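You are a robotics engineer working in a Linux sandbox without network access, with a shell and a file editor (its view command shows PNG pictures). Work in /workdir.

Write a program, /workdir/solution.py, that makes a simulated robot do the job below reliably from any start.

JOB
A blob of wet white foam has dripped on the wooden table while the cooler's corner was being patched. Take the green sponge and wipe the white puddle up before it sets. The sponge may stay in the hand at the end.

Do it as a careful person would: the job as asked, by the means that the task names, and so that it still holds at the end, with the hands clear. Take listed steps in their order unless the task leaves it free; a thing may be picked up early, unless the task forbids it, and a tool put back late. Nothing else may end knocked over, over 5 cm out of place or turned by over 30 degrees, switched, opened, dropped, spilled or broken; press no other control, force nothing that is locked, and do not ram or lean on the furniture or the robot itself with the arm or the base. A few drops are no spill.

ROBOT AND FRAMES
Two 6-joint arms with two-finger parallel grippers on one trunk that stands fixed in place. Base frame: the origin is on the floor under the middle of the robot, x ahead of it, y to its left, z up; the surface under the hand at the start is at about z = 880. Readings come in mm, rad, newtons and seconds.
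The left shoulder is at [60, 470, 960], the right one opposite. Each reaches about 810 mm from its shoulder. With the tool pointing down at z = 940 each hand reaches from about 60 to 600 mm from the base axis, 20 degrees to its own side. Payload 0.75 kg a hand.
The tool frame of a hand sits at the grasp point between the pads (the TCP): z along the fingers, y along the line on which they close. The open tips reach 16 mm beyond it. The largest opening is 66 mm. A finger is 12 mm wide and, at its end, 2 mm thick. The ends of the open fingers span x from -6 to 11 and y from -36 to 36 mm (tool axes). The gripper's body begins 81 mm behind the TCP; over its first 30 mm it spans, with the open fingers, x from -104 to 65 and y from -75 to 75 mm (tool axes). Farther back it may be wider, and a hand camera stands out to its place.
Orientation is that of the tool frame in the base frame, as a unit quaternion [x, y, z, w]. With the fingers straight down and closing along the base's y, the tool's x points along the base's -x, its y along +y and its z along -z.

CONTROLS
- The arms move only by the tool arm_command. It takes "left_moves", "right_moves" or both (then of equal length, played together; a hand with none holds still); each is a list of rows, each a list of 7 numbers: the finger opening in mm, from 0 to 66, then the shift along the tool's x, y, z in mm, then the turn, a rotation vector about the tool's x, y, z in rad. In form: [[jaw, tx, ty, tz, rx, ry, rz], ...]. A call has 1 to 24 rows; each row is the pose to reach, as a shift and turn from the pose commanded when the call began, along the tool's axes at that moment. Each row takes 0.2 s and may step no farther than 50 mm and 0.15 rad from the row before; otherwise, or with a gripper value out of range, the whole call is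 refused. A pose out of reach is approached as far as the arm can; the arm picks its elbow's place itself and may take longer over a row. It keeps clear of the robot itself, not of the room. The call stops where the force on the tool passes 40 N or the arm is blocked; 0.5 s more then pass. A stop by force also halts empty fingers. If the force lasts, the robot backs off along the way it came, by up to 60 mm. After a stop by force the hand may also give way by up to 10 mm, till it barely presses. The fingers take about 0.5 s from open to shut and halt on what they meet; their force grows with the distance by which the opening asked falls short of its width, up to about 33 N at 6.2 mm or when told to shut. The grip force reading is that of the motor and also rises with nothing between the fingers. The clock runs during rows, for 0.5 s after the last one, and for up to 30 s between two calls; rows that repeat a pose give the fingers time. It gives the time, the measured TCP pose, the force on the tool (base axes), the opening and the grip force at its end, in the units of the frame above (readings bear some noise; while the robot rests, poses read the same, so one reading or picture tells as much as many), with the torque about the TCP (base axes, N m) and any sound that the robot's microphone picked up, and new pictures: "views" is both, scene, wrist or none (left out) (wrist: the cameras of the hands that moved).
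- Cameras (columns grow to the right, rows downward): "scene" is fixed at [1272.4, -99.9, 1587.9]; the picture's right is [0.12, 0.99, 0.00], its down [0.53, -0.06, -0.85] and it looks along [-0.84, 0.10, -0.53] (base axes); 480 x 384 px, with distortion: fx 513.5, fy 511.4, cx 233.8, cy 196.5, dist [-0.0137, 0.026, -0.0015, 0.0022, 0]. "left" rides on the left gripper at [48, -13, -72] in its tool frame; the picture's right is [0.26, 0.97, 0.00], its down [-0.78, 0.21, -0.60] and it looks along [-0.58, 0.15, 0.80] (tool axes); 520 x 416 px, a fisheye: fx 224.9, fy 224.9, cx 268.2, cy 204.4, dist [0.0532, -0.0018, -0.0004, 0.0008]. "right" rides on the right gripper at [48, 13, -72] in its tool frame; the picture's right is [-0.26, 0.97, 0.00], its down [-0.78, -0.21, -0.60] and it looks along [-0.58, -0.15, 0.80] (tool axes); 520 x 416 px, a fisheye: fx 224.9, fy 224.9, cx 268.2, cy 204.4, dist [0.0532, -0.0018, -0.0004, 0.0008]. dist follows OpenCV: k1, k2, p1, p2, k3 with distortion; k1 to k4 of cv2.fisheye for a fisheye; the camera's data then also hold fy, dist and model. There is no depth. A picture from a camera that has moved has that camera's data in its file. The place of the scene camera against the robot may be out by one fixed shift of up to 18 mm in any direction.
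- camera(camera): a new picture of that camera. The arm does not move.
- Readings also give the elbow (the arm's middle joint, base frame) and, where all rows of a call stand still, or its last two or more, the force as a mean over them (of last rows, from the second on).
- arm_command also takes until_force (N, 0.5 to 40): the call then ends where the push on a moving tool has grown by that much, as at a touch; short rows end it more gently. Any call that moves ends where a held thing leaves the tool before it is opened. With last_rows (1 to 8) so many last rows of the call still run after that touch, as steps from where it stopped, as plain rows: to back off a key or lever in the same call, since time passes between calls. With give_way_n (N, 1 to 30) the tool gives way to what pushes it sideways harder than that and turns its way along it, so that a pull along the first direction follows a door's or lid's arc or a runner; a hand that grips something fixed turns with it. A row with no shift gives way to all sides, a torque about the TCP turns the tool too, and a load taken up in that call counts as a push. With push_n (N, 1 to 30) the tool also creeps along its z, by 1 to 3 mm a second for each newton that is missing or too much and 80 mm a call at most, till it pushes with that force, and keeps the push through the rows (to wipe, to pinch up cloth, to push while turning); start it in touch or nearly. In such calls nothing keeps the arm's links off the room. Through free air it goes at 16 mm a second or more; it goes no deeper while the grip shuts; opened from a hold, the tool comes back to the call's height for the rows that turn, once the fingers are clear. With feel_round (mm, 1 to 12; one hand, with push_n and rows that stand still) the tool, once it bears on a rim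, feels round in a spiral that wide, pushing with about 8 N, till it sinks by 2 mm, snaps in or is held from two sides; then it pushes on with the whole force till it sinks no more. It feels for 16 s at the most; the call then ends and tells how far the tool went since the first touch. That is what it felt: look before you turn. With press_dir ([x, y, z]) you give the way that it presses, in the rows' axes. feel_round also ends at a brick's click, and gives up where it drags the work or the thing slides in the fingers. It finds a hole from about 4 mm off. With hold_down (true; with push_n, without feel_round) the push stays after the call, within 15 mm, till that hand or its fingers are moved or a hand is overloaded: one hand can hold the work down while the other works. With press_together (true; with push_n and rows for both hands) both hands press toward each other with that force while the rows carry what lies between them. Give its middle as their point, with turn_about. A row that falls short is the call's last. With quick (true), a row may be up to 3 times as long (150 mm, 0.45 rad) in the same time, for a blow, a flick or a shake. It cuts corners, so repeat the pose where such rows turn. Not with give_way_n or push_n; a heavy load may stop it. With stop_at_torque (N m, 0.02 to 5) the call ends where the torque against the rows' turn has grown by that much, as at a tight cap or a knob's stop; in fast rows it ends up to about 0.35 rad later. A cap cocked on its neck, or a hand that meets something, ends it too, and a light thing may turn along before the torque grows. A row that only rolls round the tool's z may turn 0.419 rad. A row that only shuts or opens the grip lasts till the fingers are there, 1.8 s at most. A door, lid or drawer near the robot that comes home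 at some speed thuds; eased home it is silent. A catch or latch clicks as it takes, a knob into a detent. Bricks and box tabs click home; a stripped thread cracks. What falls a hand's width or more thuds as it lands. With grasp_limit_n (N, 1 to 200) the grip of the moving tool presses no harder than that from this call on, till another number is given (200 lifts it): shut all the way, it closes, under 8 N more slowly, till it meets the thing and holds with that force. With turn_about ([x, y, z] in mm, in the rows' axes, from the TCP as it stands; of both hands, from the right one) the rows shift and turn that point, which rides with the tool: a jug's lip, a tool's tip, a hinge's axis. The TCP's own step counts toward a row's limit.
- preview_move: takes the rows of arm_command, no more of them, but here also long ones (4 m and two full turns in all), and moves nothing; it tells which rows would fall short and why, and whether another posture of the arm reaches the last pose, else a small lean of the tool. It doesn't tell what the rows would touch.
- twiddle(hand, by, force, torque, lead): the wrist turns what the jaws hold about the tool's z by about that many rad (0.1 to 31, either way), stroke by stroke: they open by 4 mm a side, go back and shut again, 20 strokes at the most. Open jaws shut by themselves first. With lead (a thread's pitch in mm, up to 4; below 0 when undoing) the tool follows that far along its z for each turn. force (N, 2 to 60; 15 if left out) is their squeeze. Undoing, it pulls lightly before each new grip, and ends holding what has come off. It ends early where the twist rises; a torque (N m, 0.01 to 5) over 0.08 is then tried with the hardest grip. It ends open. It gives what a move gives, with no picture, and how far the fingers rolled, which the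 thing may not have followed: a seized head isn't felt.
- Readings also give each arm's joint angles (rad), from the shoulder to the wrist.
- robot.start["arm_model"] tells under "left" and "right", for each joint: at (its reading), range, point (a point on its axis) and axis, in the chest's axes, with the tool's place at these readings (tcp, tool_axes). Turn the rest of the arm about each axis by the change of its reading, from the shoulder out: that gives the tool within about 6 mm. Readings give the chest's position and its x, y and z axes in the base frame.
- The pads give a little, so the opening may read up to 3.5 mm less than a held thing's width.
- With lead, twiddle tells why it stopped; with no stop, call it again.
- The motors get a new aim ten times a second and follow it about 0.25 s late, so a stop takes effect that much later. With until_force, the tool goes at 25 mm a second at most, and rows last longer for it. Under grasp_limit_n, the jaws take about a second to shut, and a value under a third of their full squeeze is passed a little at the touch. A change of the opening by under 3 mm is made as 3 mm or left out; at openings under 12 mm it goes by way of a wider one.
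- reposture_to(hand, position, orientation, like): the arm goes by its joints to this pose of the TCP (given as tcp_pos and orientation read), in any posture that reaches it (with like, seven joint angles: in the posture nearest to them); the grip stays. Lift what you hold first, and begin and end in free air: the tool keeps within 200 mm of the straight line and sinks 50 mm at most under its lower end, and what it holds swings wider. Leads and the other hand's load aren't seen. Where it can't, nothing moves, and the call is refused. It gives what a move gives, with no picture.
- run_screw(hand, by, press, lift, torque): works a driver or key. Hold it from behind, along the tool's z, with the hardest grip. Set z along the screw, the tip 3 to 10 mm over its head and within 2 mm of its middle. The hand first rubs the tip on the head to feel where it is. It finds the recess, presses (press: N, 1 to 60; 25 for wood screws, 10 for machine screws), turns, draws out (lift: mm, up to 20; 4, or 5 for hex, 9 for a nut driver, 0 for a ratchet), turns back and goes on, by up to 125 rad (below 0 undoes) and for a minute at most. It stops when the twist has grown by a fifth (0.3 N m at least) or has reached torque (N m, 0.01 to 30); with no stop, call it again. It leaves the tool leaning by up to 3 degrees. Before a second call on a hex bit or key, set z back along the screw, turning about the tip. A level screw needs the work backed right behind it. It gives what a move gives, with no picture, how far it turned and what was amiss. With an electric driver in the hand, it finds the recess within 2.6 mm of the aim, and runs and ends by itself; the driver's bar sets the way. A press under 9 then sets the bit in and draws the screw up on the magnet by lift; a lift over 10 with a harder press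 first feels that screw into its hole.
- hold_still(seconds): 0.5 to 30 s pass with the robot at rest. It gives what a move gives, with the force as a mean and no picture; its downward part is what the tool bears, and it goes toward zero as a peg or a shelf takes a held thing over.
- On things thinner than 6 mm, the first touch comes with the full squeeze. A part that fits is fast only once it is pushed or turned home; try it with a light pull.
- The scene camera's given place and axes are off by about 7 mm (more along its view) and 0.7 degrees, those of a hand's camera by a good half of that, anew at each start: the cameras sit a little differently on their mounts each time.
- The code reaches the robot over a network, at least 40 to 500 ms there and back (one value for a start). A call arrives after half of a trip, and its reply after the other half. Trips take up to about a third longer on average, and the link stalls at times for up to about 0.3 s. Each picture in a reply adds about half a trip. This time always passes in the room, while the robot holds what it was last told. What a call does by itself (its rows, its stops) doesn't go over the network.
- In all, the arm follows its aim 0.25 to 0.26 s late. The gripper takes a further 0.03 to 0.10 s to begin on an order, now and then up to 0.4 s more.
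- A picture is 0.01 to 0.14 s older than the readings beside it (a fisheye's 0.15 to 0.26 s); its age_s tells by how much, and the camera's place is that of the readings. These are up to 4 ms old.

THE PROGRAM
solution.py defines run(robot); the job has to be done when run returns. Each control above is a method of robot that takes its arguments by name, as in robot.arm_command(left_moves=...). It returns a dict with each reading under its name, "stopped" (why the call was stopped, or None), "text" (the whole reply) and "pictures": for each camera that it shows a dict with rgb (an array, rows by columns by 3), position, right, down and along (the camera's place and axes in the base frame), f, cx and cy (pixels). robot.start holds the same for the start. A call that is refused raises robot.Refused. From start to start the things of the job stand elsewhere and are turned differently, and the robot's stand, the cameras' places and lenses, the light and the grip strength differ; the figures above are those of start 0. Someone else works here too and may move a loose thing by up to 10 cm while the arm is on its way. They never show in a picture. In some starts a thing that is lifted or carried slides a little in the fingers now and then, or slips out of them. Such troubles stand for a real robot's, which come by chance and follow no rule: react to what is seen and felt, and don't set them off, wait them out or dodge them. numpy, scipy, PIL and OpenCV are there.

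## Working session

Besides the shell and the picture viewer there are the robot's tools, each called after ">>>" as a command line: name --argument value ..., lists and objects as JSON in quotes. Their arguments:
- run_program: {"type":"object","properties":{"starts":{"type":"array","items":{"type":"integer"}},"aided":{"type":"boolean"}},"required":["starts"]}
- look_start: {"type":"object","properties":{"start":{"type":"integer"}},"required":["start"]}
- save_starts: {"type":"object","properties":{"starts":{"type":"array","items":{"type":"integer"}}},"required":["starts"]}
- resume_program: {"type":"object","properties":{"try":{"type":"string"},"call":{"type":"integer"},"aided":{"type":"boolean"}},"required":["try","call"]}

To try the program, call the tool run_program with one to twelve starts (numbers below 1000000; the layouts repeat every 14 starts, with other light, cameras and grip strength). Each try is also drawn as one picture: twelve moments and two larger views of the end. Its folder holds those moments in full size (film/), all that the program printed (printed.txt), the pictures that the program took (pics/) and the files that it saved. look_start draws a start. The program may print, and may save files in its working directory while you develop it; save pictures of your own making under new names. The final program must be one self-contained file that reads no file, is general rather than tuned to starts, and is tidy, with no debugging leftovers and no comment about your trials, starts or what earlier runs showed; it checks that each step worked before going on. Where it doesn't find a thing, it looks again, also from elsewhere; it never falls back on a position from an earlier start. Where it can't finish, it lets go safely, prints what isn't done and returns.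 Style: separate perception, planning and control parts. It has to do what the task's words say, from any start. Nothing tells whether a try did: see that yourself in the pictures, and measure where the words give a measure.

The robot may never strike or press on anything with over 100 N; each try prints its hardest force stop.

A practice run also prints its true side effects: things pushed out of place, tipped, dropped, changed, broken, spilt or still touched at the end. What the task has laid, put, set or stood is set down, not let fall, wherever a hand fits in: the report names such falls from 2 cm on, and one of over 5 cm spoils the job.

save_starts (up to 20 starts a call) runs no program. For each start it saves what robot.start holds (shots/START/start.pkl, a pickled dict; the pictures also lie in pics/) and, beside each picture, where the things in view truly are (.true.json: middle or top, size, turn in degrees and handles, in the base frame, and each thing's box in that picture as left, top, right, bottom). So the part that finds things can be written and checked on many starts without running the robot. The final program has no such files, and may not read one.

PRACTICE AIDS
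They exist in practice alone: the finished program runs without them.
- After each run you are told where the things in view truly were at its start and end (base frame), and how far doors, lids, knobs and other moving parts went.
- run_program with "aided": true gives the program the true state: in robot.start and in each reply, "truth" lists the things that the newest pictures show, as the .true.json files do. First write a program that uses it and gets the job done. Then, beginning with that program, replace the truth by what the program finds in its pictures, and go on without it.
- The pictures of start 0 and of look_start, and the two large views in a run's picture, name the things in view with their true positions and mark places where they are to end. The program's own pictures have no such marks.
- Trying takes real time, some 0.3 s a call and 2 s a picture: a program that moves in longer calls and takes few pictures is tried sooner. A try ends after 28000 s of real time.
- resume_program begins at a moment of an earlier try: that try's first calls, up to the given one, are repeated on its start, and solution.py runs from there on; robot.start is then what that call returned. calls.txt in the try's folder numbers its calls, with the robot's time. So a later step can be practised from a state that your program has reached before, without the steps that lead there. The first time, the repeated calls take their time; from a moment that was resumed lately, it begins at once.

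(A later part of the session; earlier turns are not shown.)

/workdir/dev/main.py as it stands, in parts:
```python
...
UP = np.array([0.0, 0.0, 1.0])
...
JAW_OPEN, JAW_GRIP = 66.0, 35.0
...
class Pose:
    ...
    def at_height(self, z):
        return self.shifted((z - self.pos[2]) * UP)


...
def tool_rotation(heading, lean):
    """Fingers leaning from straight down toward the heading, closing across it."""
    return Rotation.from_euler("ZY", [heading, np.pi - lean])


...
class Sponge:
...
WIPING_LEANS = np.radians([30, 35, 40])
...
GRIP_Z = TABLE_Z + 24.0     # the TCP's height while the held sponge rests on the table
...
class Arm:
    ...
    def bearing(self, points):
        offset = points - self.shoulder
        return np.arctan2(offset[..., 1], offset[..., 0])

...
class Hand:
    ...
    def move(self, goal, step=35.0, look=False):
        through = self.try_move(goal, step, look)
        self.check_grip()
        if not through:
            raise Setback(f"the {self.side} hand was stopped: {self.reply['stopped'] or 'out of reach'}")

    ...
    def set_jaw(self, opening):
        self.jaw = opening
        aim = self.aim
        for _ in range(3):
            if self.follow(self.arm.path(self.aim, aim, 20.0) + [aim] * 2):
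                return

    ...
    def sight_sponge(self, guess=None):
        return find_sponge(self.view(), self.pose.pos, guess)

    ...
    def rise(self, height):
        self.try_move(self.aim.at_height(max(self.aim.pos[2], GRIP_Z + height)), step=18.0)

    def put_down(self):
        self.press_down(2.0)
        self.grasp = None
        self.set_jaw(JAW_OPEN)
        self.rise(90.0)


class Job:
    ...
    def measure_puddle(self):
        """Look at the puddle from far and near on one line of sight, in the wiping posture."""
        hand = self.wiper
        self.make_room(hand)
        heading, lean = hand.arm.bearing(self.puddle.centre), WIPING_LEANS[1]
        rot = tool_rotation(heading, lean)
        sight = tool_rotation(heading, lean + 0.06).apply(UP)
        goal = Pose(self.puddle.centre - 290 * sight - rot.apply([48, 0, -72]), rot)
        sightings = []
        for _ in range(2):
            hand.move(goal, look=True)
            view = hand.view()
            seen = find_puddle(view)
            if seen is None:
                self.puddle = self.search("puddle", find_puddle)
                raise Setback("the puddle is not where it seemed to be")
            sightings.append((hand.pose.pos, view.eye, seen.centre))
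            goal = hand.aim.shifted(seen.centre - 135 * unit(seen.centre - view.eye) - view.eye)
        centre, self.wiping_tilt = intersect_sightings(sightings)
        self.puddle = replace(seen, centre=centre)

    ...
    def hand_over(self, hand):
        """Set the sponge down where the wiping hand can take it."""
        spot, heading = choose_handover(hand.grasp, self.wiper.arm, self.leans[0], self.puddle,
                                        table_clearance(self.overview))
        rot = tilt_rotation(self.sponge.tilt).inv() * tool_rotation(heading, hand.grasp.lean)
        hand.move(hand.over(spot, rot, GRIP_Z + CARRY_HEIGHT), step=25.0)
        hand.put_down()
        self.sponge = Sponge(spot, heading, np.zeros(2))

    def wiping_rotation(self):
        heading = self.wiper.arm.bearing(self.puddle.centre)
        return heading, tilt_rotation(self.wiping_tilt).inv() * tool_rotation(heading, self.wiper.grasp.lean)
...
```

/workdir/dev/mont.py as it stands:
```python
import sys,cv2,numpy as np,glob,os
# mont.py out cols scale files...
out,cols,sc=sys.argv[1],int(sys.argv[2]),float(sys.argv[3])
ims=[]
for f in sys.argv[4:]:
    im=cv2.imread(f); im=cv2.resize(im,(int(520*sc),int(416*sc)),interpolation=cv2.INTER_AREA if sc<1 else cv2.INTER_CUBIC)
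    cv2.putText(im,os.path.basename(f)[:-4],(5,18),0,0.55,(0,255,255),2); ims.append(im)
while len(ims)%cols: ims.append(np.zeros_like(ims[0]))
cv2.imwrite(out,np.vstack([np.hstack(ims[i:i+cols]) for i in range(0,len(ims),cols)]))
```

```bash
cd /workdir; cat runs/009_start0/trace.txt | cut -c1-230; head -8 runs/009_start4/trace.txt | cut -c1-200; ls runs/009_start4/pics | head -20 | tr '\n' ' '; python3 dev/mont.py pics/m.png 3 1 $(ls runs/009_start4/pics/*left.png | head -6)
```

```text
1 2.4 r survey/measure_puddle/make_room aim [ 300.  -432.5 1080.1] err [ 3.1  4.3 -1.6] rot [0.3 0.3 0.1] F [11.2  1.8  4.6] jaw 65.9 0.1  T [389.0, -62.0, 896.0] 912.0
2 4.6 l survey/measure_puddle aim [ 493.3  181.  1075.7] err [-0.7 -0.1 -6.5] rot [ 0.4  1.1 -0.1] F [ 6.4 -3.8  2.8] jaw 65.9 0.0  T [389.0, -62.0, 896.0] 912.0
3 6.9 l survey/measure_puddle aim [598.6 114.8 952.2] err [-1.7  0.7  1.3] rot [-0.2  0.4 -0.2] F [-21.   11.8  -3.1] jaw 65.9 0.1  T [389.0, -62.0, 896.0] 912.0
     puddle [array([599.7,  98.9, 880. ]), array([602.5, 103.3, 880. ])] -> [603.8 105.8 880. ] [ 1.9 -1.2]
4 10.0 l pick_up/approach/make_room aim [ 300.   432.3 1080.1] err [ 4.8 -1.5 -3.4] rot [-0.6  0.  -0.5] F [10.9 -2.6  5. ] jaw 65.9 0.0  T [389.0, -62.0, 896.0] 912.0
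5 13.0 r pick_up/approach aim [311.3 -80.1 989. ] err [-0.6 -4.3  0.6] rot [-0.3 -0.1  0.1] F [ -7.1 -14.3  -2.6] jaw 65.9 0.0  T [389.0, -62.0, 896.0] 912.0
     sponge (array([399.6, -65. , 894. ]), '13.3', array([5. , 0.4]), '0.17') eyes 2
6 15.0 r straddle/steer aim [391.9 -63.8 972.2] err [-1.4 -1.2  2.9] rot [ 0.4 -0.2 -0. ] F [-12.1 -16.8  -5.1] jaw 65.9 0.0  T [389.0, -62.0, 896.0] 912.0
     sponge (array([399.3, -68.9, 893.1]), '373.1', array([ 5.4, -0.3]), '0.29') eyes 3
     offset [-4.7  6.  51.2] twist -0.0
7 16.4 r straddle/steer aim [392. -70. 953.] err [-0.2  0.8  7.6] rot [ 0.4 -0.2 -0.2] F [1.4 4.2 5.2] jaw 65.9 0.1  T [389.0, -62.0, 896.0] 912.0
     sponge (array([398. , -70. , 892.9]), '373.2', array([ 5.1, -0.4]), '0.32') eyes 3
     offset [-3.2  2.1 36.8] twist 0.1
8 17.7 r straddle/steer aim [389.8 -72.7 935.2] err [0.1 1.4 6.8] rot [ 0.5 -0.1 -0. ] F [2.  3.2 6. ] jaw 65.9 0.1  T [389.0, -62.0, 896.0] 912.0
     sponge (array([397.5, -69.8, 893.2]), '373.4', array([5., 0.]), '0.35') eyes 3
     offset [-5.2  0.2 18. ] twist 0.2
9 18.8 r straddle/steer aim [389.1 -73.1 925.2] err [0.3 0.8 6.3] rot [ 0.5 -0.1 -0. ] F [2.  2.8 5.8] jaw 65.9 0.0  T [389.0, -62.0, 896.0] 912.0
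     sponge (array([397.3, -70.1, 893.5]), '373.5', array([4.9, 0.1]), '0.41') eyes 3
     offset [-5.7 -0.4  7.1] twist 0.3
10 20.1 r straddle/steer aim [388.7 -72.7 912.1] err [0.8 0.8 6.8] rot [ 0.5 -0.2 -0.1] F [2.3 3.6 6.4] jaw 65.9 0.1  T [389.0, -62.0, 896.0] 913.0
     sponge (array([397.2, -69.4, 893.4]), '373.1', array([5.7, 0. ]), '0.56') eyes 3
     offset [-5.5 -0.5 -5.4] twist -0.0
11 21.4 r straddle/steer aim [388.1 -72.3 896.4] err [1.8 1.5 7.3] rot [ 0.4 -0.1 -0.3] F [1.6 2.5 6.4] jaw 65.9 0.2  T [389.0, -62.0, 896.0] 912.0
     sponge (array([397.4, -69.6, 893.8]), '373.5', array([4.9, 0.4]), '0.57') eyes 3
     offset [ -5.2   0.5 -21. ] twist 0.5
12 22.9 r pick_up/set_jaw aim [388.1 -72.3 896.4] err [2.3 1.4 6.3] rot [ 0.5 -0.5 -0.2] F [5.1 6.9 7.5] jaw 36.2 8.9  T [389.0, -62.0, 896.0] 912.0
13 24.5 r pick_up aim [388.1 -72.3 961.7] err [ -0.2  -1.7 -17.9] rot [-1.9  1.1 -0.2] F [ 0.  -1.6 -8.4] jaw 35.9 7.8  T [387.0, -65.0, 933.0] 952.0
14 27.7 r hand_over aim [400.8 -46.8 962. ] err [-1.2  0.4  1.7] rot [ 0.  -0.1 -0.2] F [-15.4 -15.5  -5.9] jaw 35.9 8.0  T [396.0, -33.0, 956.0] 975.0
15 28.9 r hand_over/put_down/press_down aim [400.8 -46.8 918. ] err [-1.2  0.7  7.4] rot [ 0.3 -0.2  0. ] F [2.7 2.8 6.5] jaw 35.9 7.9  T [397.0, -33.0, 918.0] 936.0
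16 30.0 r hand_over/put_down/press_down aim [400.8 -46.8 902.6] err [0.  1.4 7.1] rot [ 0.3 -0.2  0. ] F [1.5 4.5 5.5] jaw 35.9 8.0  T [398.0, -32.0, 902.0] 921.0
17 30.8 r hand_over/put_down/press_down aim [400.8 -46.8 895.6] err [0.6 2.  8.9] rot [ 0.4 -0.3  0. ] F [2.8 3.  6.2] jaw 36.2 8.2  T [399.0, -32.0, 898.0] 915.0
18 31.6 r hand_over/put_down/press_down aim [400.8 -46.8 888.6] err [ 1.4  2.7 12. ] rot [ 0.8 -0.6 -0. ] F [2.2 2.5 9.4] jaw 36.2 8.7  T [399.0, -31.0, 896.0] 912.0
19 33.0 r hand_over/put_down/set_jaw aim [400.8 -46.8 888.6] err [1.  2.3 7.5] rot [ 0.3 -0.2  0. ] F [1.3 2.2 5. ] jaw 65.9 0.0  T [399.0, -31.0, 896.0] 912.0
20 34.9 r hand_over/put_down/rise aim [400.8 -46.8 994. ] err [ -0.9   1.  -20.9] rot [-1.6  1.6  0.2] F [-1.1  0.8 -8.2] jaw 65.9 0.1  T [409.0, -30.0, 896.0] 912.0
21 38.3 r pick_up/approach/make_room aim [ 300.  -432.5 1080.1] err [ 2.6  1.2 -1. ] rot [0.7 0.1 0.6] F [11.6  1.9  4.3] jaw 65.9 0.1  T [409.0, -30.0, 896.0] 912.0
22 41.9 l pick_up/approach aim [371.6  17.1 989. ] err [0.5 3.9 0.2] rot [0.2 0.1 0.3] F [-10.4  13.6  -2. ] jaw 65.9 0.1  T [409.0, -30.0, 896.0] 912.0
     sponge (array([410.6, -30.6, 896.8]), '92.7', array([ 0.4, -0.1]), '0.17') eyes 3
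23 43.5 l straddle/steer aim [408.8 -23.3 974.8] err [-1.7 -0.1  1.8] rot [ 0.3 -0.2  0.1] F [-16.9  17.9  -4.5] jaw 65.9 0.0  T [409.0, -30.0, 896.0] 912.0
     sponge (array([411.9, -30.3, 897.9]), '272.3', array([ 0.3, -0.2]), '0.17') eyes 3
     offset [-1.7 -4.4 48.5] twist -0.3
24 44.8 l straddle/steer aim [413.  -18.8 958.3] err [-1.3 -0.6  7.6] rot [-0.2 -0.3 -0.2] F [ 2.3 -3.6  6.7] jaw 65.9 0.0  T [409.0, -30.0, 896.0] 912.0
     sponge (array([411.2, -29. , 897.5]), '272.3', array([ 0.5, -0.2]), '0.18') eyes 3
     offset [-4.1  1.  38.3] twist 0.1
25 46.1 l straddle/steer aim [411.9 -16.9 939. ] err [-1.1 -1.4  8.2] rot [-0.4 -0.4 -0.1] F [ 2.4 -3.3  6.3] jaw 65.9 0.1  T [409.0, -30.0, 896.0] 912.0
     sponge (array([411.5, -28.7, 897.3]), '272.5', array([ 0.6, -0.3]), '0.23') eyes 3
     offset [-4.9 -0.2 19.8] twist 0.2
26 47.2 l straddle/steer aim [412.  -15.8 927.2] err [-0.8 -1.8  8.7] rot [-0.3 -0.4 -0.2] F [ 2.8 -3.4  5.9] jaw 65.9 0.0  T [409.0, -30.0, 896.0] 912.0
     sponge (array([411.7, -28.6, 897.8]), '272.5', array([ 0.6, -0.2]), '0.27') eyes 3
     offset [-5.5  0.1  8. ] twist 0.4
27 48.5 l straddle/steer aim [411.9 -15.3 913.3] err [-0.4 -1.6  6.3] rot [-0.2 -0.3 -0.3] F [-3.6  4.2  3.4] jaw 65.9 0.0  T [409.0, -30.0, 896.0] 912.0
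     sponge (array([411.9, -28.2, 896.5]), '272.6', array([ 0.5, -0.1]), '0.30') eyes 3
     offset [-5.8  0.2 -7. ] twist 0.5
28 49.8 l straddle/steer aim [411.8 -15.2 899.3] err [ 0.5 -2.1  7.1] rot [-0.3 -0.3 -0.3] F [ 2.7 -3.2  6.3] jaw 65.9 0.0  T [410.0, -30.0, 896.0] 912.0
     sponge (array([412.7, -28.1, 897.6]), '272.4', array([0.7, 0. ]), '0.49') eyes 3
     offset [ -5.4   0.1 -21.4] twist 0.3
29 51.3 l pick_up/set_jaw aim [411.8 -15.2 899.3] err [ 1.  -2.5  6.7] rot [-0.5 -0.4 -0.1] F [ 4.9 -5.8  7.3] jaw 36.5 8.7  T [411.0, -30.0, 896.0] 913.0
30 52.9 l pick_up aim [411.8 -15.2 964.4] err [ -1.7   1.6 -23.4] rot [ 1.6  1.5 -0.1] F [-1.1 -0.1 -8.4] jaw 36.2 8.3  T [409.0, -25.0, 928.0] 947.0
31 55.2 l wipe aim [565.   67.3 962. ] err [-3.  -2.1  2.1] rot [-0.1  0.1 -0.5] F [-22.6  17.1  -5.3] jaw 36.2 8.2  T [569.0, 57.0, 953.0] 971.0
32 56.4 l wipe/press_down aim [565.   67.3 918. ] err [-1.  -2.5  8.5] rot [-0.3 -0.3 -0.3] F [ 3.5 -3.   6.7] jaw 36.2 8.5  T [571.0, 56.0, 915.0] 934.0
33 57.5 l wipe/press_down aim [565.   67.3 901.5] err [-0.5 -2.8  7.6] rot [-0.4 -0.3 -0.3] F [ 4.8 -5.7  6.8] jaw 36.2 8.0  T [571.0, 56.0, 898.0] 916.0
34 58.4 l wipe/press_down aim [565.   67.3 894.5] err [ 0.2 -2.7 11.4] rot [-0.6 -0.7 -0.4] F [ 5.1 -3.8  7.5] jaw 36.2 8.4  T [572.0, 55.0, 897.0] 913.0
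35 59.2 l wipe/press_down aim [565.   67.3 887.5] err [ 1.1 -3.5 15.5] rot [-1.  -1.  -0.4] F [ 5.2 -5.4 11.2] jaw 36.5 9.5  T [572.0, 55.0, 896.0] 912.0
36 60.0 l wipe/press_down aim [565.   67.3 880.5] err [ 1.9 -4.3 21.1] rot [-1.3 -1.5 -0.3] F [ 2.1 -2.8 11.9] jaw 36.7 9.7  T [573.0, 55.0, 896.0] 913.0
37 62.2 l wipe aim [630.6 165.3 880.5] err [ -7.3 -22.8  20.4] rot [-2.4 -1.  -1.1] F [-22.4   3.6   7.7] jaw 36.7 11.4  T [628.0, 132.0, 896.0] 914.0
38 64.7 l wipe aim [559.4  59.  880.5] err [14.9 12.6 18.6] rot [-0.7 -1.8  1.1] F [-12.9  18.1   5.5] jaw 36.7 10.2  T [582.0, 64.0, 896.0] 914.0
39 67.2 l wipe aim [642.4 158.8 880.5] err [ -9.3 -23.7  19.6] rot [-2.4 -1.1 -1.4] F [-24.1   3.4   6.6] jaw 36.2 7.7  T [638.0, 125.0, 896.0] 914.0
40 69.4 l wipe aim [572.3  52.6 880.5] err [14.8 12.6 18.6] rot [-0.7 -1.7  1.1] F [-16.5  20.5   5.8] jaw 36.7 9.7  T [594.0, 59.0, 896.0] 914.0
41 72.3 l wipe aim [614.2 182.5 880.5] err [-27.7 -53.9  20.5] rot [-2.7 -1.1 -1.9] F [-8.1  4.3 -1.5] jaw 37.0 8.7 STOP stopped in row 9 (left hand): the held thing left the tool; the commanded pose is now the measured one T [593
42 74.8 l wipe aim [540.5  71.7 883.5] err [10.1  9.4 16. ] rot [-0.5 -1.9  0.7] F [-13.3  16.2   4.2] jaw 37.0 9.0  T [558.0, 74.0, 896.0] 914.0
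43 77.4 l wipe aim [633.6 179.1 883.5] err [ -3.5 -11.8  17.4] rot [-1.1 -1.3 -0.7] F [-19.7   4.5   4.6] jaw 37.0 8.8  T [636.0, 158.0, 896.0] 913.0
44 80.0 l wipe aim [553.7  57.  883.5] err [ 9.8 10.  16.4] rot [-0.4 -1.6  0.8] F [-15.2  17.9   3.9] jaw 37.0 9.2  T [571.0, 60.0, 896.0] 914.0
45 82.4 l wipe aim [640.6 155.3 883.5] err [ -3.9 -11.2  16.9] rot [-1.3 -1.2 -0.9] F [-25.3   7.9   3.1] jaw 37.0 8.8  T [642.0, 135.0, 896.0] 914.0
46 84.7 l wipe aim [574.1  53.8 883.5] err [10.4 10.8 16.5] rot [-0.4 -1.8  0.5] F [-17.7  18.9   3.2] jaw 37.0 9.0  T [592.0, 58.0, 896.0] 914.0
47 87.1 l wipe aim [609.9 172.7 883.5] err [ -4.6 -14.   16.5] rot [-1.4 -1.3 -0.9] F [-19.7   5.2   4.6] jaw 36.7 8.1  T [611.0, 149.0, 896.0] 914.0
48 89.3 l wipe aim [544.1  73.3 883.5] err [11.3 10.1 15.7] rot [-0.6 -1.7  0.6] F [-12.8  16.6   4.4] jaw 36.5 9.0  T [563.0, 76.0, 896.0] 914.0
49 90.9 l wipe aim [544.1  73.3 962. ] err [ -0.4   4.6 -22.9] rot [1.5 1.5 0. ] F [-0.9  0.6 -7.9] jaw 36.2 8.0  T [551.0, 70.0, 929.0] 948.0
50 92.3 l inspect aim [508.9  19.4 979. ] err [ 0.5  1.5 -1.1] rot [ 0.4 -0.2  0.1] F [-15.7  17.3  -7.2] jaw 36.2 8.5  T [517.0, 13.0, 968.0] 985.0
51 95.0 l inspect aim [647.9 227.1 979. ] err [-0.8  1.7  3.5] rot [-0.2 -0.3 -0.1] F [-26.2   8.9  -5.7] jaw 36.2 8.3  T [655.0, 221.0, 971.0] 989.0
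     leftovers 0 
1 2.9 r search/all_views/make_room aim [ 299.9 -432.5 1080. ] err [ 2.7  2.3 -0.5] rot [0.3 0.3 0.1] F [9.9 2.6 4.7] jaw 65.9 0.0  T [401.0, 6.0, 896.0] 912.0
2 5.2 l search/all_views aim [ 337.3  154.4 1070. ] err [ 1.4 -1.6 -7. ] rot [1.2 0.6 0.2] F [ 10.9 -14.4   5.5] jaw 65.9 0.1  T [401.0, 6.0, 896.0] 912.0
3 7.1 l survey/measure_puddle aim [ 469.4  124.7 1075.7] err [-3.3  1.3  0.3] rot [ 0.1  0.4 -0.2] F [-13.7  10.7  -5.7] jaw 65.9 0.1  T [401.0, 6.0, 896.0] 912.0
4 9.4 l survey/measure_puddle aim [555.5  58.5 953.2] err [-2.9  1.1  0.5] rot [0.3 0.5 0.1] F [-18.9  13.7  -2.6] jaw 65.9 0.1  T [401.0, 6.0, 896.0] 912.0
5 12.2 l survey/measure_puddle/search/all_views aim [ 337.3  154.4 1070. ] err [ 3.3 -3.5 -7.2] rot [0.7 0.5 0.1] F [ 11.8 -12.5   3.7] jaw 65.9 0.0  T [401.0, 6.0, 896.0] 912.0
6 14.2 l survey/measure_puddle aim [ 468.8  127.  1075.7] err [-3.9  0.3  1.5] rot [ 0.3  0.5 -0.3] F [-13.3   9.4  -5.9] jaw 65.9 0.0  T [401.0, 6.0, 896.0] 912.0
7 16.3 l survey/measure_puddle aim [554.6  60.5 952.2] err [-3.9  0.3  0. ] rot [ 0.4  0.4 -0. ] F [-18.1  15.3  -1.2] jaw 65.9 0.1  T [401.0, 6.0, 896.0] 912.0
8 19.3 l survey/measure_puddle/search/all_views aim [ 337.3  154.4 1070. ] err [ 2.1 -2.7 -6.5] rot [0.7 0.5 0.1] F [ 12.7 -12.3   3.9] jaw 65.9 0.1  T [401.0, 6.0, 896.0] 912.0
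000_left.json 000_left.png 000_right.json 000_right.png 000_scene.json 000_scene.png 001_scene.json 001_scene.png 003_left.json 003_left.png 004_left.json 004_left.png 006_left.json 006_left.png 007_scene.json 007_scene.png 008_left.json 008_left.png 009_left.json 009_left.png 
```

View /workdir/pics/m.png

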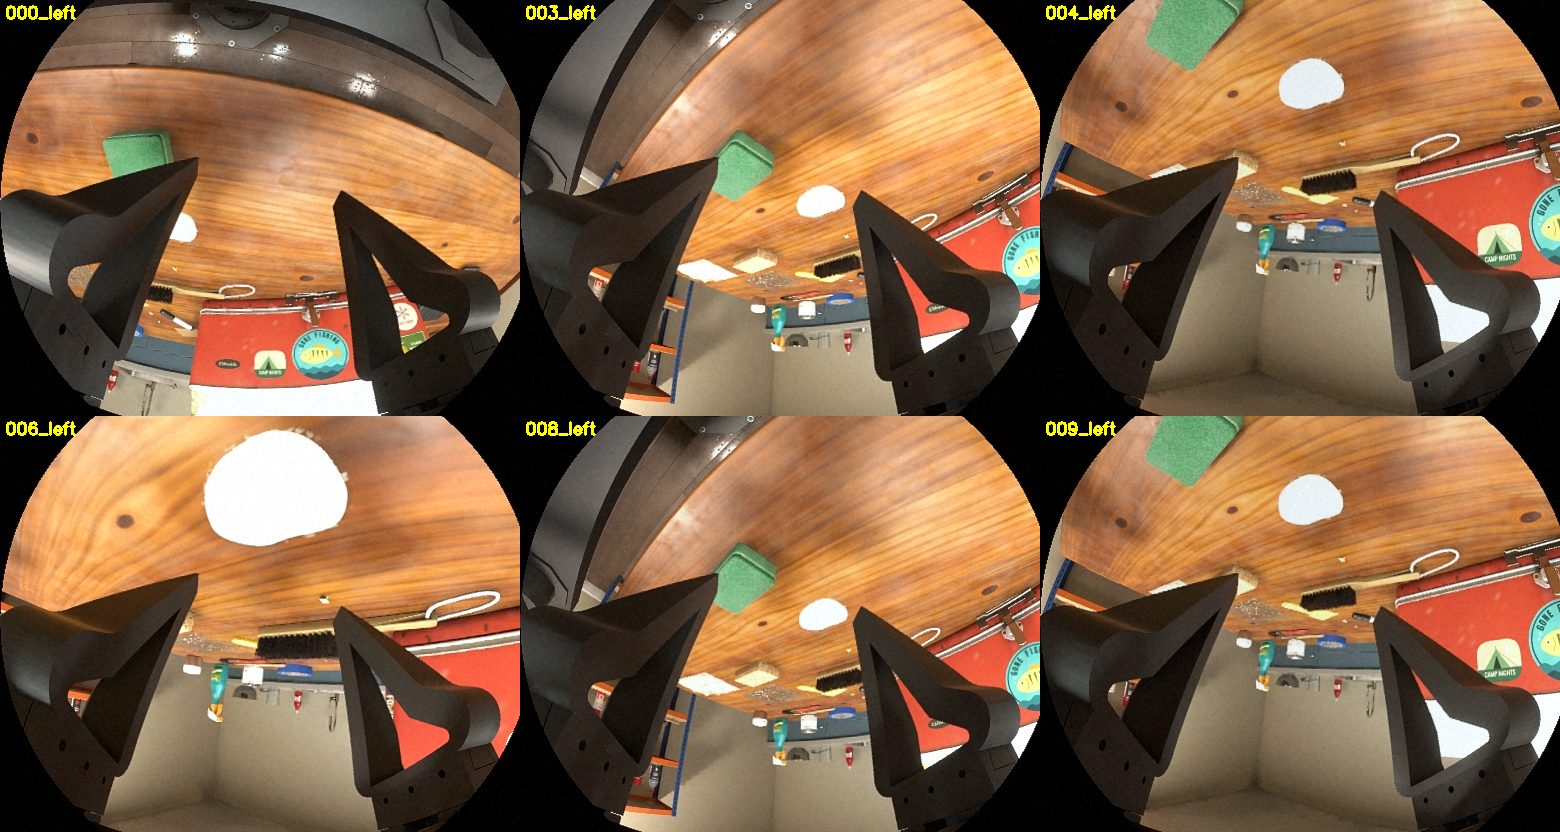

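View /workdir/runs/009_start0/film.png

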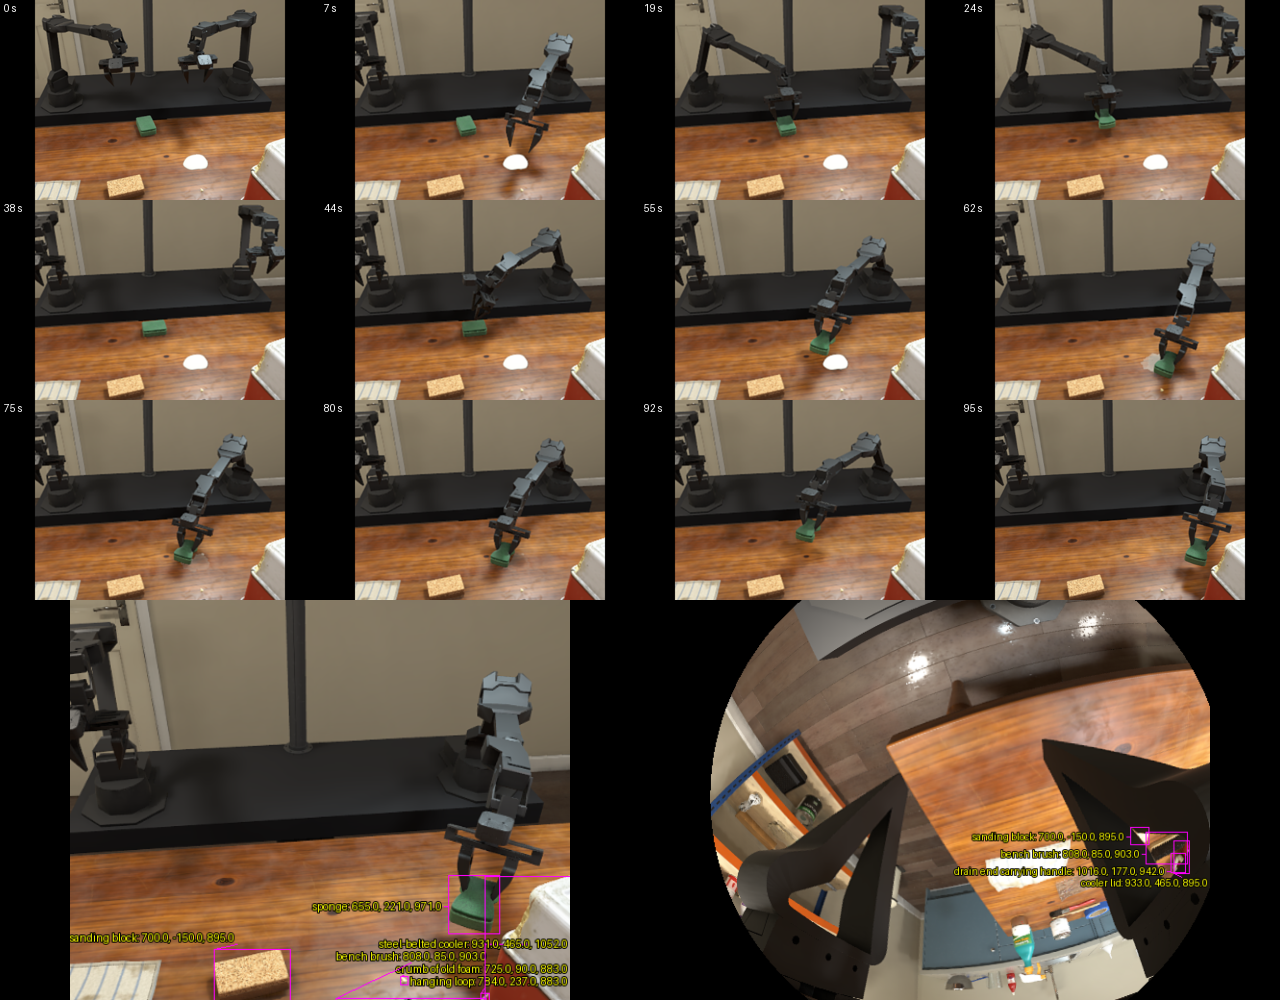

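```bash
cd /workdir/dev && python3 - <<'EOF'
s=open('main.py').read()
s=s.replace('''        heading, lean = hand.arm.bearing(self.puddle.centre), WIPING_LEANS[1]
        rot = tool_rotation(heading, lean)
        sight = tool_rotation(heading, lean + 0.06).apply(UP)
''','''        heading, lean = hand.arm.bearing(self.puddle.centre), WIPING_LEANS[0]
        rot = tool_rotation(heading, lean)
        sight = tool_rotation(heading, lean + 0.21).apply(UP)
''').replace("seen.centre - 135 * unit","seen.centre - 150 * unit").replace("- 290 * sight","- 300 * sight")
s=s.replace('''        self.set_jaw(JAW_OPEN)
        self.rise(90.0)
''','''        self.set_jaw(JAW_OPEN)
        self.move(self.aim.at_height(GRIP_Z + 100), step=14.0, look=True)
''')
s=s.replace('''        hand.put_down()
        self.sponge = Sponge(spot, heading, np.zeros(2))
''','''        self.sponge = Sponge(spot, heading, np.zeros(2))
        hand.put_down()
        self.sponge = hand.sight_sponge() or self.sponge
''')
open('main.py','w').write(s)
EOF
cat main.py hook.py > ../solution.py; python3 -c "
import cv2
im=cv2.imread('/workdir/runs/009_start0/left_051.png'); im=cv2.resize(im,None,fx=4,fy=4,interpolation=cv2.INTER_CUBIC)
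import glob,numpy as np
f=sorted(glob.glob('/workdir/runs/009_start0/pics/*left.png'))[-2:]
a=np.hstack([cv2.imread(x) for x in f]); im=cv2.resize(im,(1040,520))
cv2.imwrite('/workdir/pics/m.png',np.vstack([a,im]))"
```

```text
(no output)
```

View /workdir/pics/m.png

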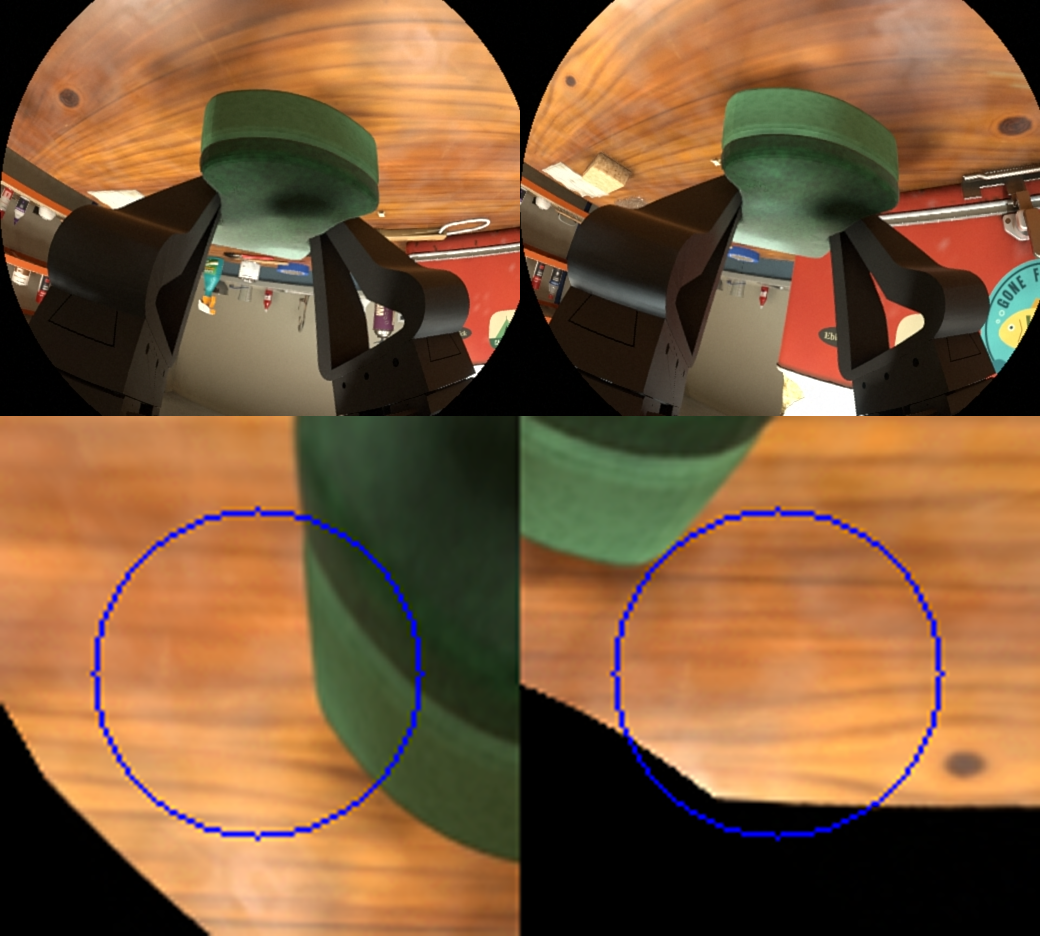

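>>> run_program --starts '[4,1,3,5,6,7]' --aided true

```text
start 4: the program ran to its end; ended at 68 s after 35 calls; force stops 0; side effects: none; picture: runs/010_start4/film.png
truly, at the start (base frame, mm): sponge middle [401.0, 6.0, 896.0]; sanding block middle [650.0, -200.0, 895.0], turned -80.0 degrees
truly, at the end (base frame, mm): sponge middle [615.0, 155.0, 969.0]; hanging loop middle [734.0, 187.0, 883.0]; bench brush middle [758.0, 35.0, 903.0], turned -86.0 degrees; sanding block middle [650.0, -200.0, 895.0], turned -80.0 degrees; cooler lid middle [883.0, 415.0, 895.0], turned to -0.0 degrees (shut 0.0, open 100.0); steel-belted cooler middle [881.0, 414.0, 1052.0], turned -74.0 degrees; cotton rag middle [661.0, -450.0, 881.0], its own corners [[590.0, -350.0, 881.0], [577.0, -537.0, 882.0], [727.0, -542.0, 888.0], [737.0, -360.0, 883.0]], 95% lying open
truly, parts that move: cooler latch turns from 0 (shut) to 90 (open) degrees: -0 at the start, -0 to -0 on the way, -0 at the end; cooler lid turns from 0 (shut) to 100 (open) degrees: -0 at the start, -0 to -0 on the way, -0 at the end
The puddle is wiped up; the sponge is still in the hand.
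calls 34 t 67.5

start 1: the program ran to its end; ended at 237 s after 150 calls; force stops 0; side effects: sponge tipped; sponge on the floor; sponge was laid on the spill, not wiped over it; picture: runs/010_start1/film.png
truly, at the start (base frame, mm): sponge middle [381.0, -150.0, 896.0]; sanding block middle [700.0, -200.0, 895.0], turned -80.0 degrees
truly, at the end (base frame, mm): cotton rag middle [711.0, -450.0, 881.0], its own corners [[640.0, -350.0, 881.0], [627.0, -537.0, 882.0], [777.0, -542.0, 888.0], [787.0, -360.0, 883.0]], 95% lying open; sanding block middle [700.0, -200.0, 895.0], turned -80.0 degrees
truly, parts that move: cooler latch turns from 0 (shut) to 90 (open) degrees: -0 at the start, -0 to -0 on the way, -0 at the end; drain end carrying handle turns from 0 (shut) to 168 (open) degrees: -0 at the start, -0 to -0 on the way, -0 at the end
Trying again: the sponge has left the fingers.
Trying again: the sponge has left the fingers.
Trying again: the sponge has left the fingers.
Trying again: the sponge has left the fingers.
Trying again: the sponge has left the fingers.
Trying again: the sponge has left the fingers.
Trying again: the sponge has left the fingers.
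Trying again: the sponge is not where it was.
Trying again: the sponge is not where it was.
Trying again: the sponge is not where it was.
Trying again: the sponge is not where it was.
Trying again: a finger has caught on the sponge.
Trying again: the sponge has left the fingers.
Not done: the puddle is not known to be wiped up, because the sponge is nowhere to be seen.
calls 147 t 236.5

start 3: the program ran to its end; ended at 105 s after 50 calls; force stops 0; side effects: none; picture: runs/010_start3/film.png
truly, at the start (base frame, mm): sponge middle [331.0, -98.0, 896.0]; sanding block middle [650.0, -250.0, 895.0], turned -80.0 degrees
truly, at the end (base frame, mm): sponge middle [621.0, 106.0, 971.0]; hanging loop middle [734.0, 137.0, 883.0]; bench brush middle [758.0, -15.0, 903.0], turned -86.0 degrees; drain end carrying handle middle [966.0, 77.0, 942.0], turned to -0.0 degrees (shut 0.0, open 168.0); sanding block middle [650.0, -250.0, 895.0], turned -80.0 degrees; cooler lid middle [883.0, 365.0, 895.0], turned to -0.0 degrees (shut 0.0, open 100.0); steel-belted cooler middle [881.0, 365.0, 1052.0], turned -74.0 degrees; plastic spreader middle [864.0, -188.0, 884.0], turned 28.0 degrees; cotton rag middle [661.0, -500.0, 881.0], its own corners [[590.0, -400.0, 881.0], [577.0, -587.0, 882.0], [727.0, -592.0, 888.0], [737.0, -410.0, 883.0]], 95% lying open
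truly, parts that move: cooler latch turns from 0 (shut) to 90 (open) degrees: -0 at the start, -0 to -0 on the way, -0 at the end; drain end carrying handle turns from 0 (shut) to 168 (open) degrees: -0 at the start, -0 to -0 on the way, -0 at the end; cooler lid turns from 0 (shut) to 100 (open) degrees: -0 at the start, -0 to -0 on the way, -0 at the end
The puddle is wiped up; the sponge is still in the hand.
calls 50 t 104.3

start 5: the program ran to its end; ended at 118 s after 61 calls; force stops 0; side effects: none; picture: runs/010_start5/film.png
truly, at the start (base frame, mm): sponge middle [546.0, -133.0, 896.0]
truly, at the end (base frame, mm): sponge middle [620.0, 154.0, 969.0]; hanging loop middle [734.0, 187.0, 883.0]; bench brush middle [758.0, 35.0, 903.0], turned -86.0 degrees; drain end carrying handle middle [966.0, 127.0, 942.0], turned to -0.0 degrees (shut 0.0, open 168.0); sanding block middle [650.0, -200.0, 895.0], turned -80.0 degrees; cooler lid middle [883.0, 415.0, 895.0], turned to -0.0 degrees (shut 0.0, open 100.0); steel-belted cooler middle [881.0, 414.0, 1052.0], turned -74.0 degrees; marker pen middle [963.0, 19.0, 889.0], turned -138.0 degrees; plastic spreader middle [864.0, -138.0, 884.0], turned 28.0 degrees; cotton rag middle [661.0, -450.0, 881.0], its own corners [[590.0, -350.0, 881.0], [577.0, -537.0, 882.0], [727.0, -542.0, 888.0], [737.0, -360.0, 883.0]], 95% lying open
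truly, parts that move: cooler latch turns from 0 (shut) to 90 (open) degrees: -0 at the start, -0 to -0 on the way, -0 at the end; drain end carrying handle turns from 0 (shut) to 168 (open) degrees: -0 at the start, -0 to -0 on the way, -0 at the end; cooler lid turns from 0 (shut) to 100 (open) degrees: -0 at the start, -0 to -0 on the way, -0 at the end
Trying again: the sponge has left the fingers.
The puddle is wiped up; the sponge is still in the hand.
calls 61 t 117.7

start 6: the program ran to its end; ended at 63 s after 33 calls; force stops 0; side effects: none; picture: runs/010_start6/film.png
truly, at the start (base frame, mm): sponge middle [438.0, -246.0, 896.0]; sanding block middle [650.0, -250.0, 895.0], turned -80.0 degrees; cotton rag middle [661.0, -500.0, 881.0], its own corners [[590.0, -400.0, 881.0], [577.0, -587.0, 882.0], [727.0, -592.0, 888.0], [737.0, -410.0, 883.0]], 95% lying open
truly, at the end (base frame, mm): sponge middle [451.0, 71.0, 970.0]; crumb of old foam middle [675.0, -10.0, 883.0], turned 30.0 degrees; hanging loop middle [734.0, 137.0, 883.0]; bench brush middle [758.0, -15.0, 903.0], turned -86.0 degrees; cooler latch middle [705.0, 312.0, 944.0], turned to -0.0 degrees (shut 0.0, open 90.0); sanding block middle [650.0, -250.0, 895.0], turned -80.0 degrees
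truly, parts that move: cooler latch turns from 0 (shut) to 90 (open) degrees: -0 at the start, -0 to -0 on the way, -0 at the end; drain end carrying handle turns from 0 (shut) to 168 (open) degrees: -0 at the start, -0 to -0 on the way, -0 at the end
The puddle is wiped up; the sponge is still in the hand.
calls 33 t 62.6

start 7: the program ran to its end; ended at 69 s after 39 calls; force stops 0; side effects: none; picture: runs/010_start7/film.png
truly, at the start (base frame, mm): sponge middle [300.0, -11.0, 896.0]; crumb of old foam middle [625.0, 90.0, 883.0], turned 30.0 degrees; cooler latch middle [655.0, 412.0, 944.0], turned to -0.0 degrees (shut 0.0, open 90.0); sanding block middle [600.0, -150.0, 895.0], turned -80.0 degrees; hanging loop middle [684.0, 237.0, 883.0]; bench brush middle [708.0, 85.0, 903.0], turned -86.0 degrees
truly, at the end (base frame, mm): sponge middle [567.0, 203.0, 965.0]; hanging loop middle [684.0, 237.0, 883.0]; crumb of old foam middle [625.0, 90.0, 883.0], turned 30.0 degrees; bench brush middle [708.0, 85.0, 903.0], turned -86.0 degrees; drain end carrying handle middle [916.0, 177.0, 942.0], turned to -0.0 degrees (shut 0.0, open 168.0); cotton rag middle [611.0, -400.0, 881.0], its own corners [[540.0, -300.0, 881.0], [527.0, -487.0, 882.0], [677.0, -492.0, 888.0], [687.0, -310.0, 883.0]], 95% lying open; sanding block middle [600.0, -150.0, 895.0], turned -80.0 degrees; cooler lid middle [833.0, 465.0, 895.0], turned to -0.0 degrees (shut 0.0, open 100.0); steel-belted cooler middle [831.0, 464.0, 1052.0], turned -74.0 degrees; marker pen middle [913.0, 69.0, 889.0], turned -138.0 degrees; plastic spreader middle [814.0, -88.0, 884.0], turned 28.0 degrees
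truly, parts that move: cooler latch turns from 0 (shut) to 90 (open) degrees: -0 at the start, -0 to -0 on the way, -0 at the end; drain end carrying handle turns from 0 (shut) to 168 (open) degrees: -0 at the start, -0 to -0 on the way, -0 at the end; cooler lid turns from 0 (shut) to 100 (open) degrees: -0 at the start, -0 to -0 on the way, -0 at the end
Trying again: the sponge is not where it was.
The puddle is wiped up; the sponge is still in the hand.
calls 39 t 69.0
```

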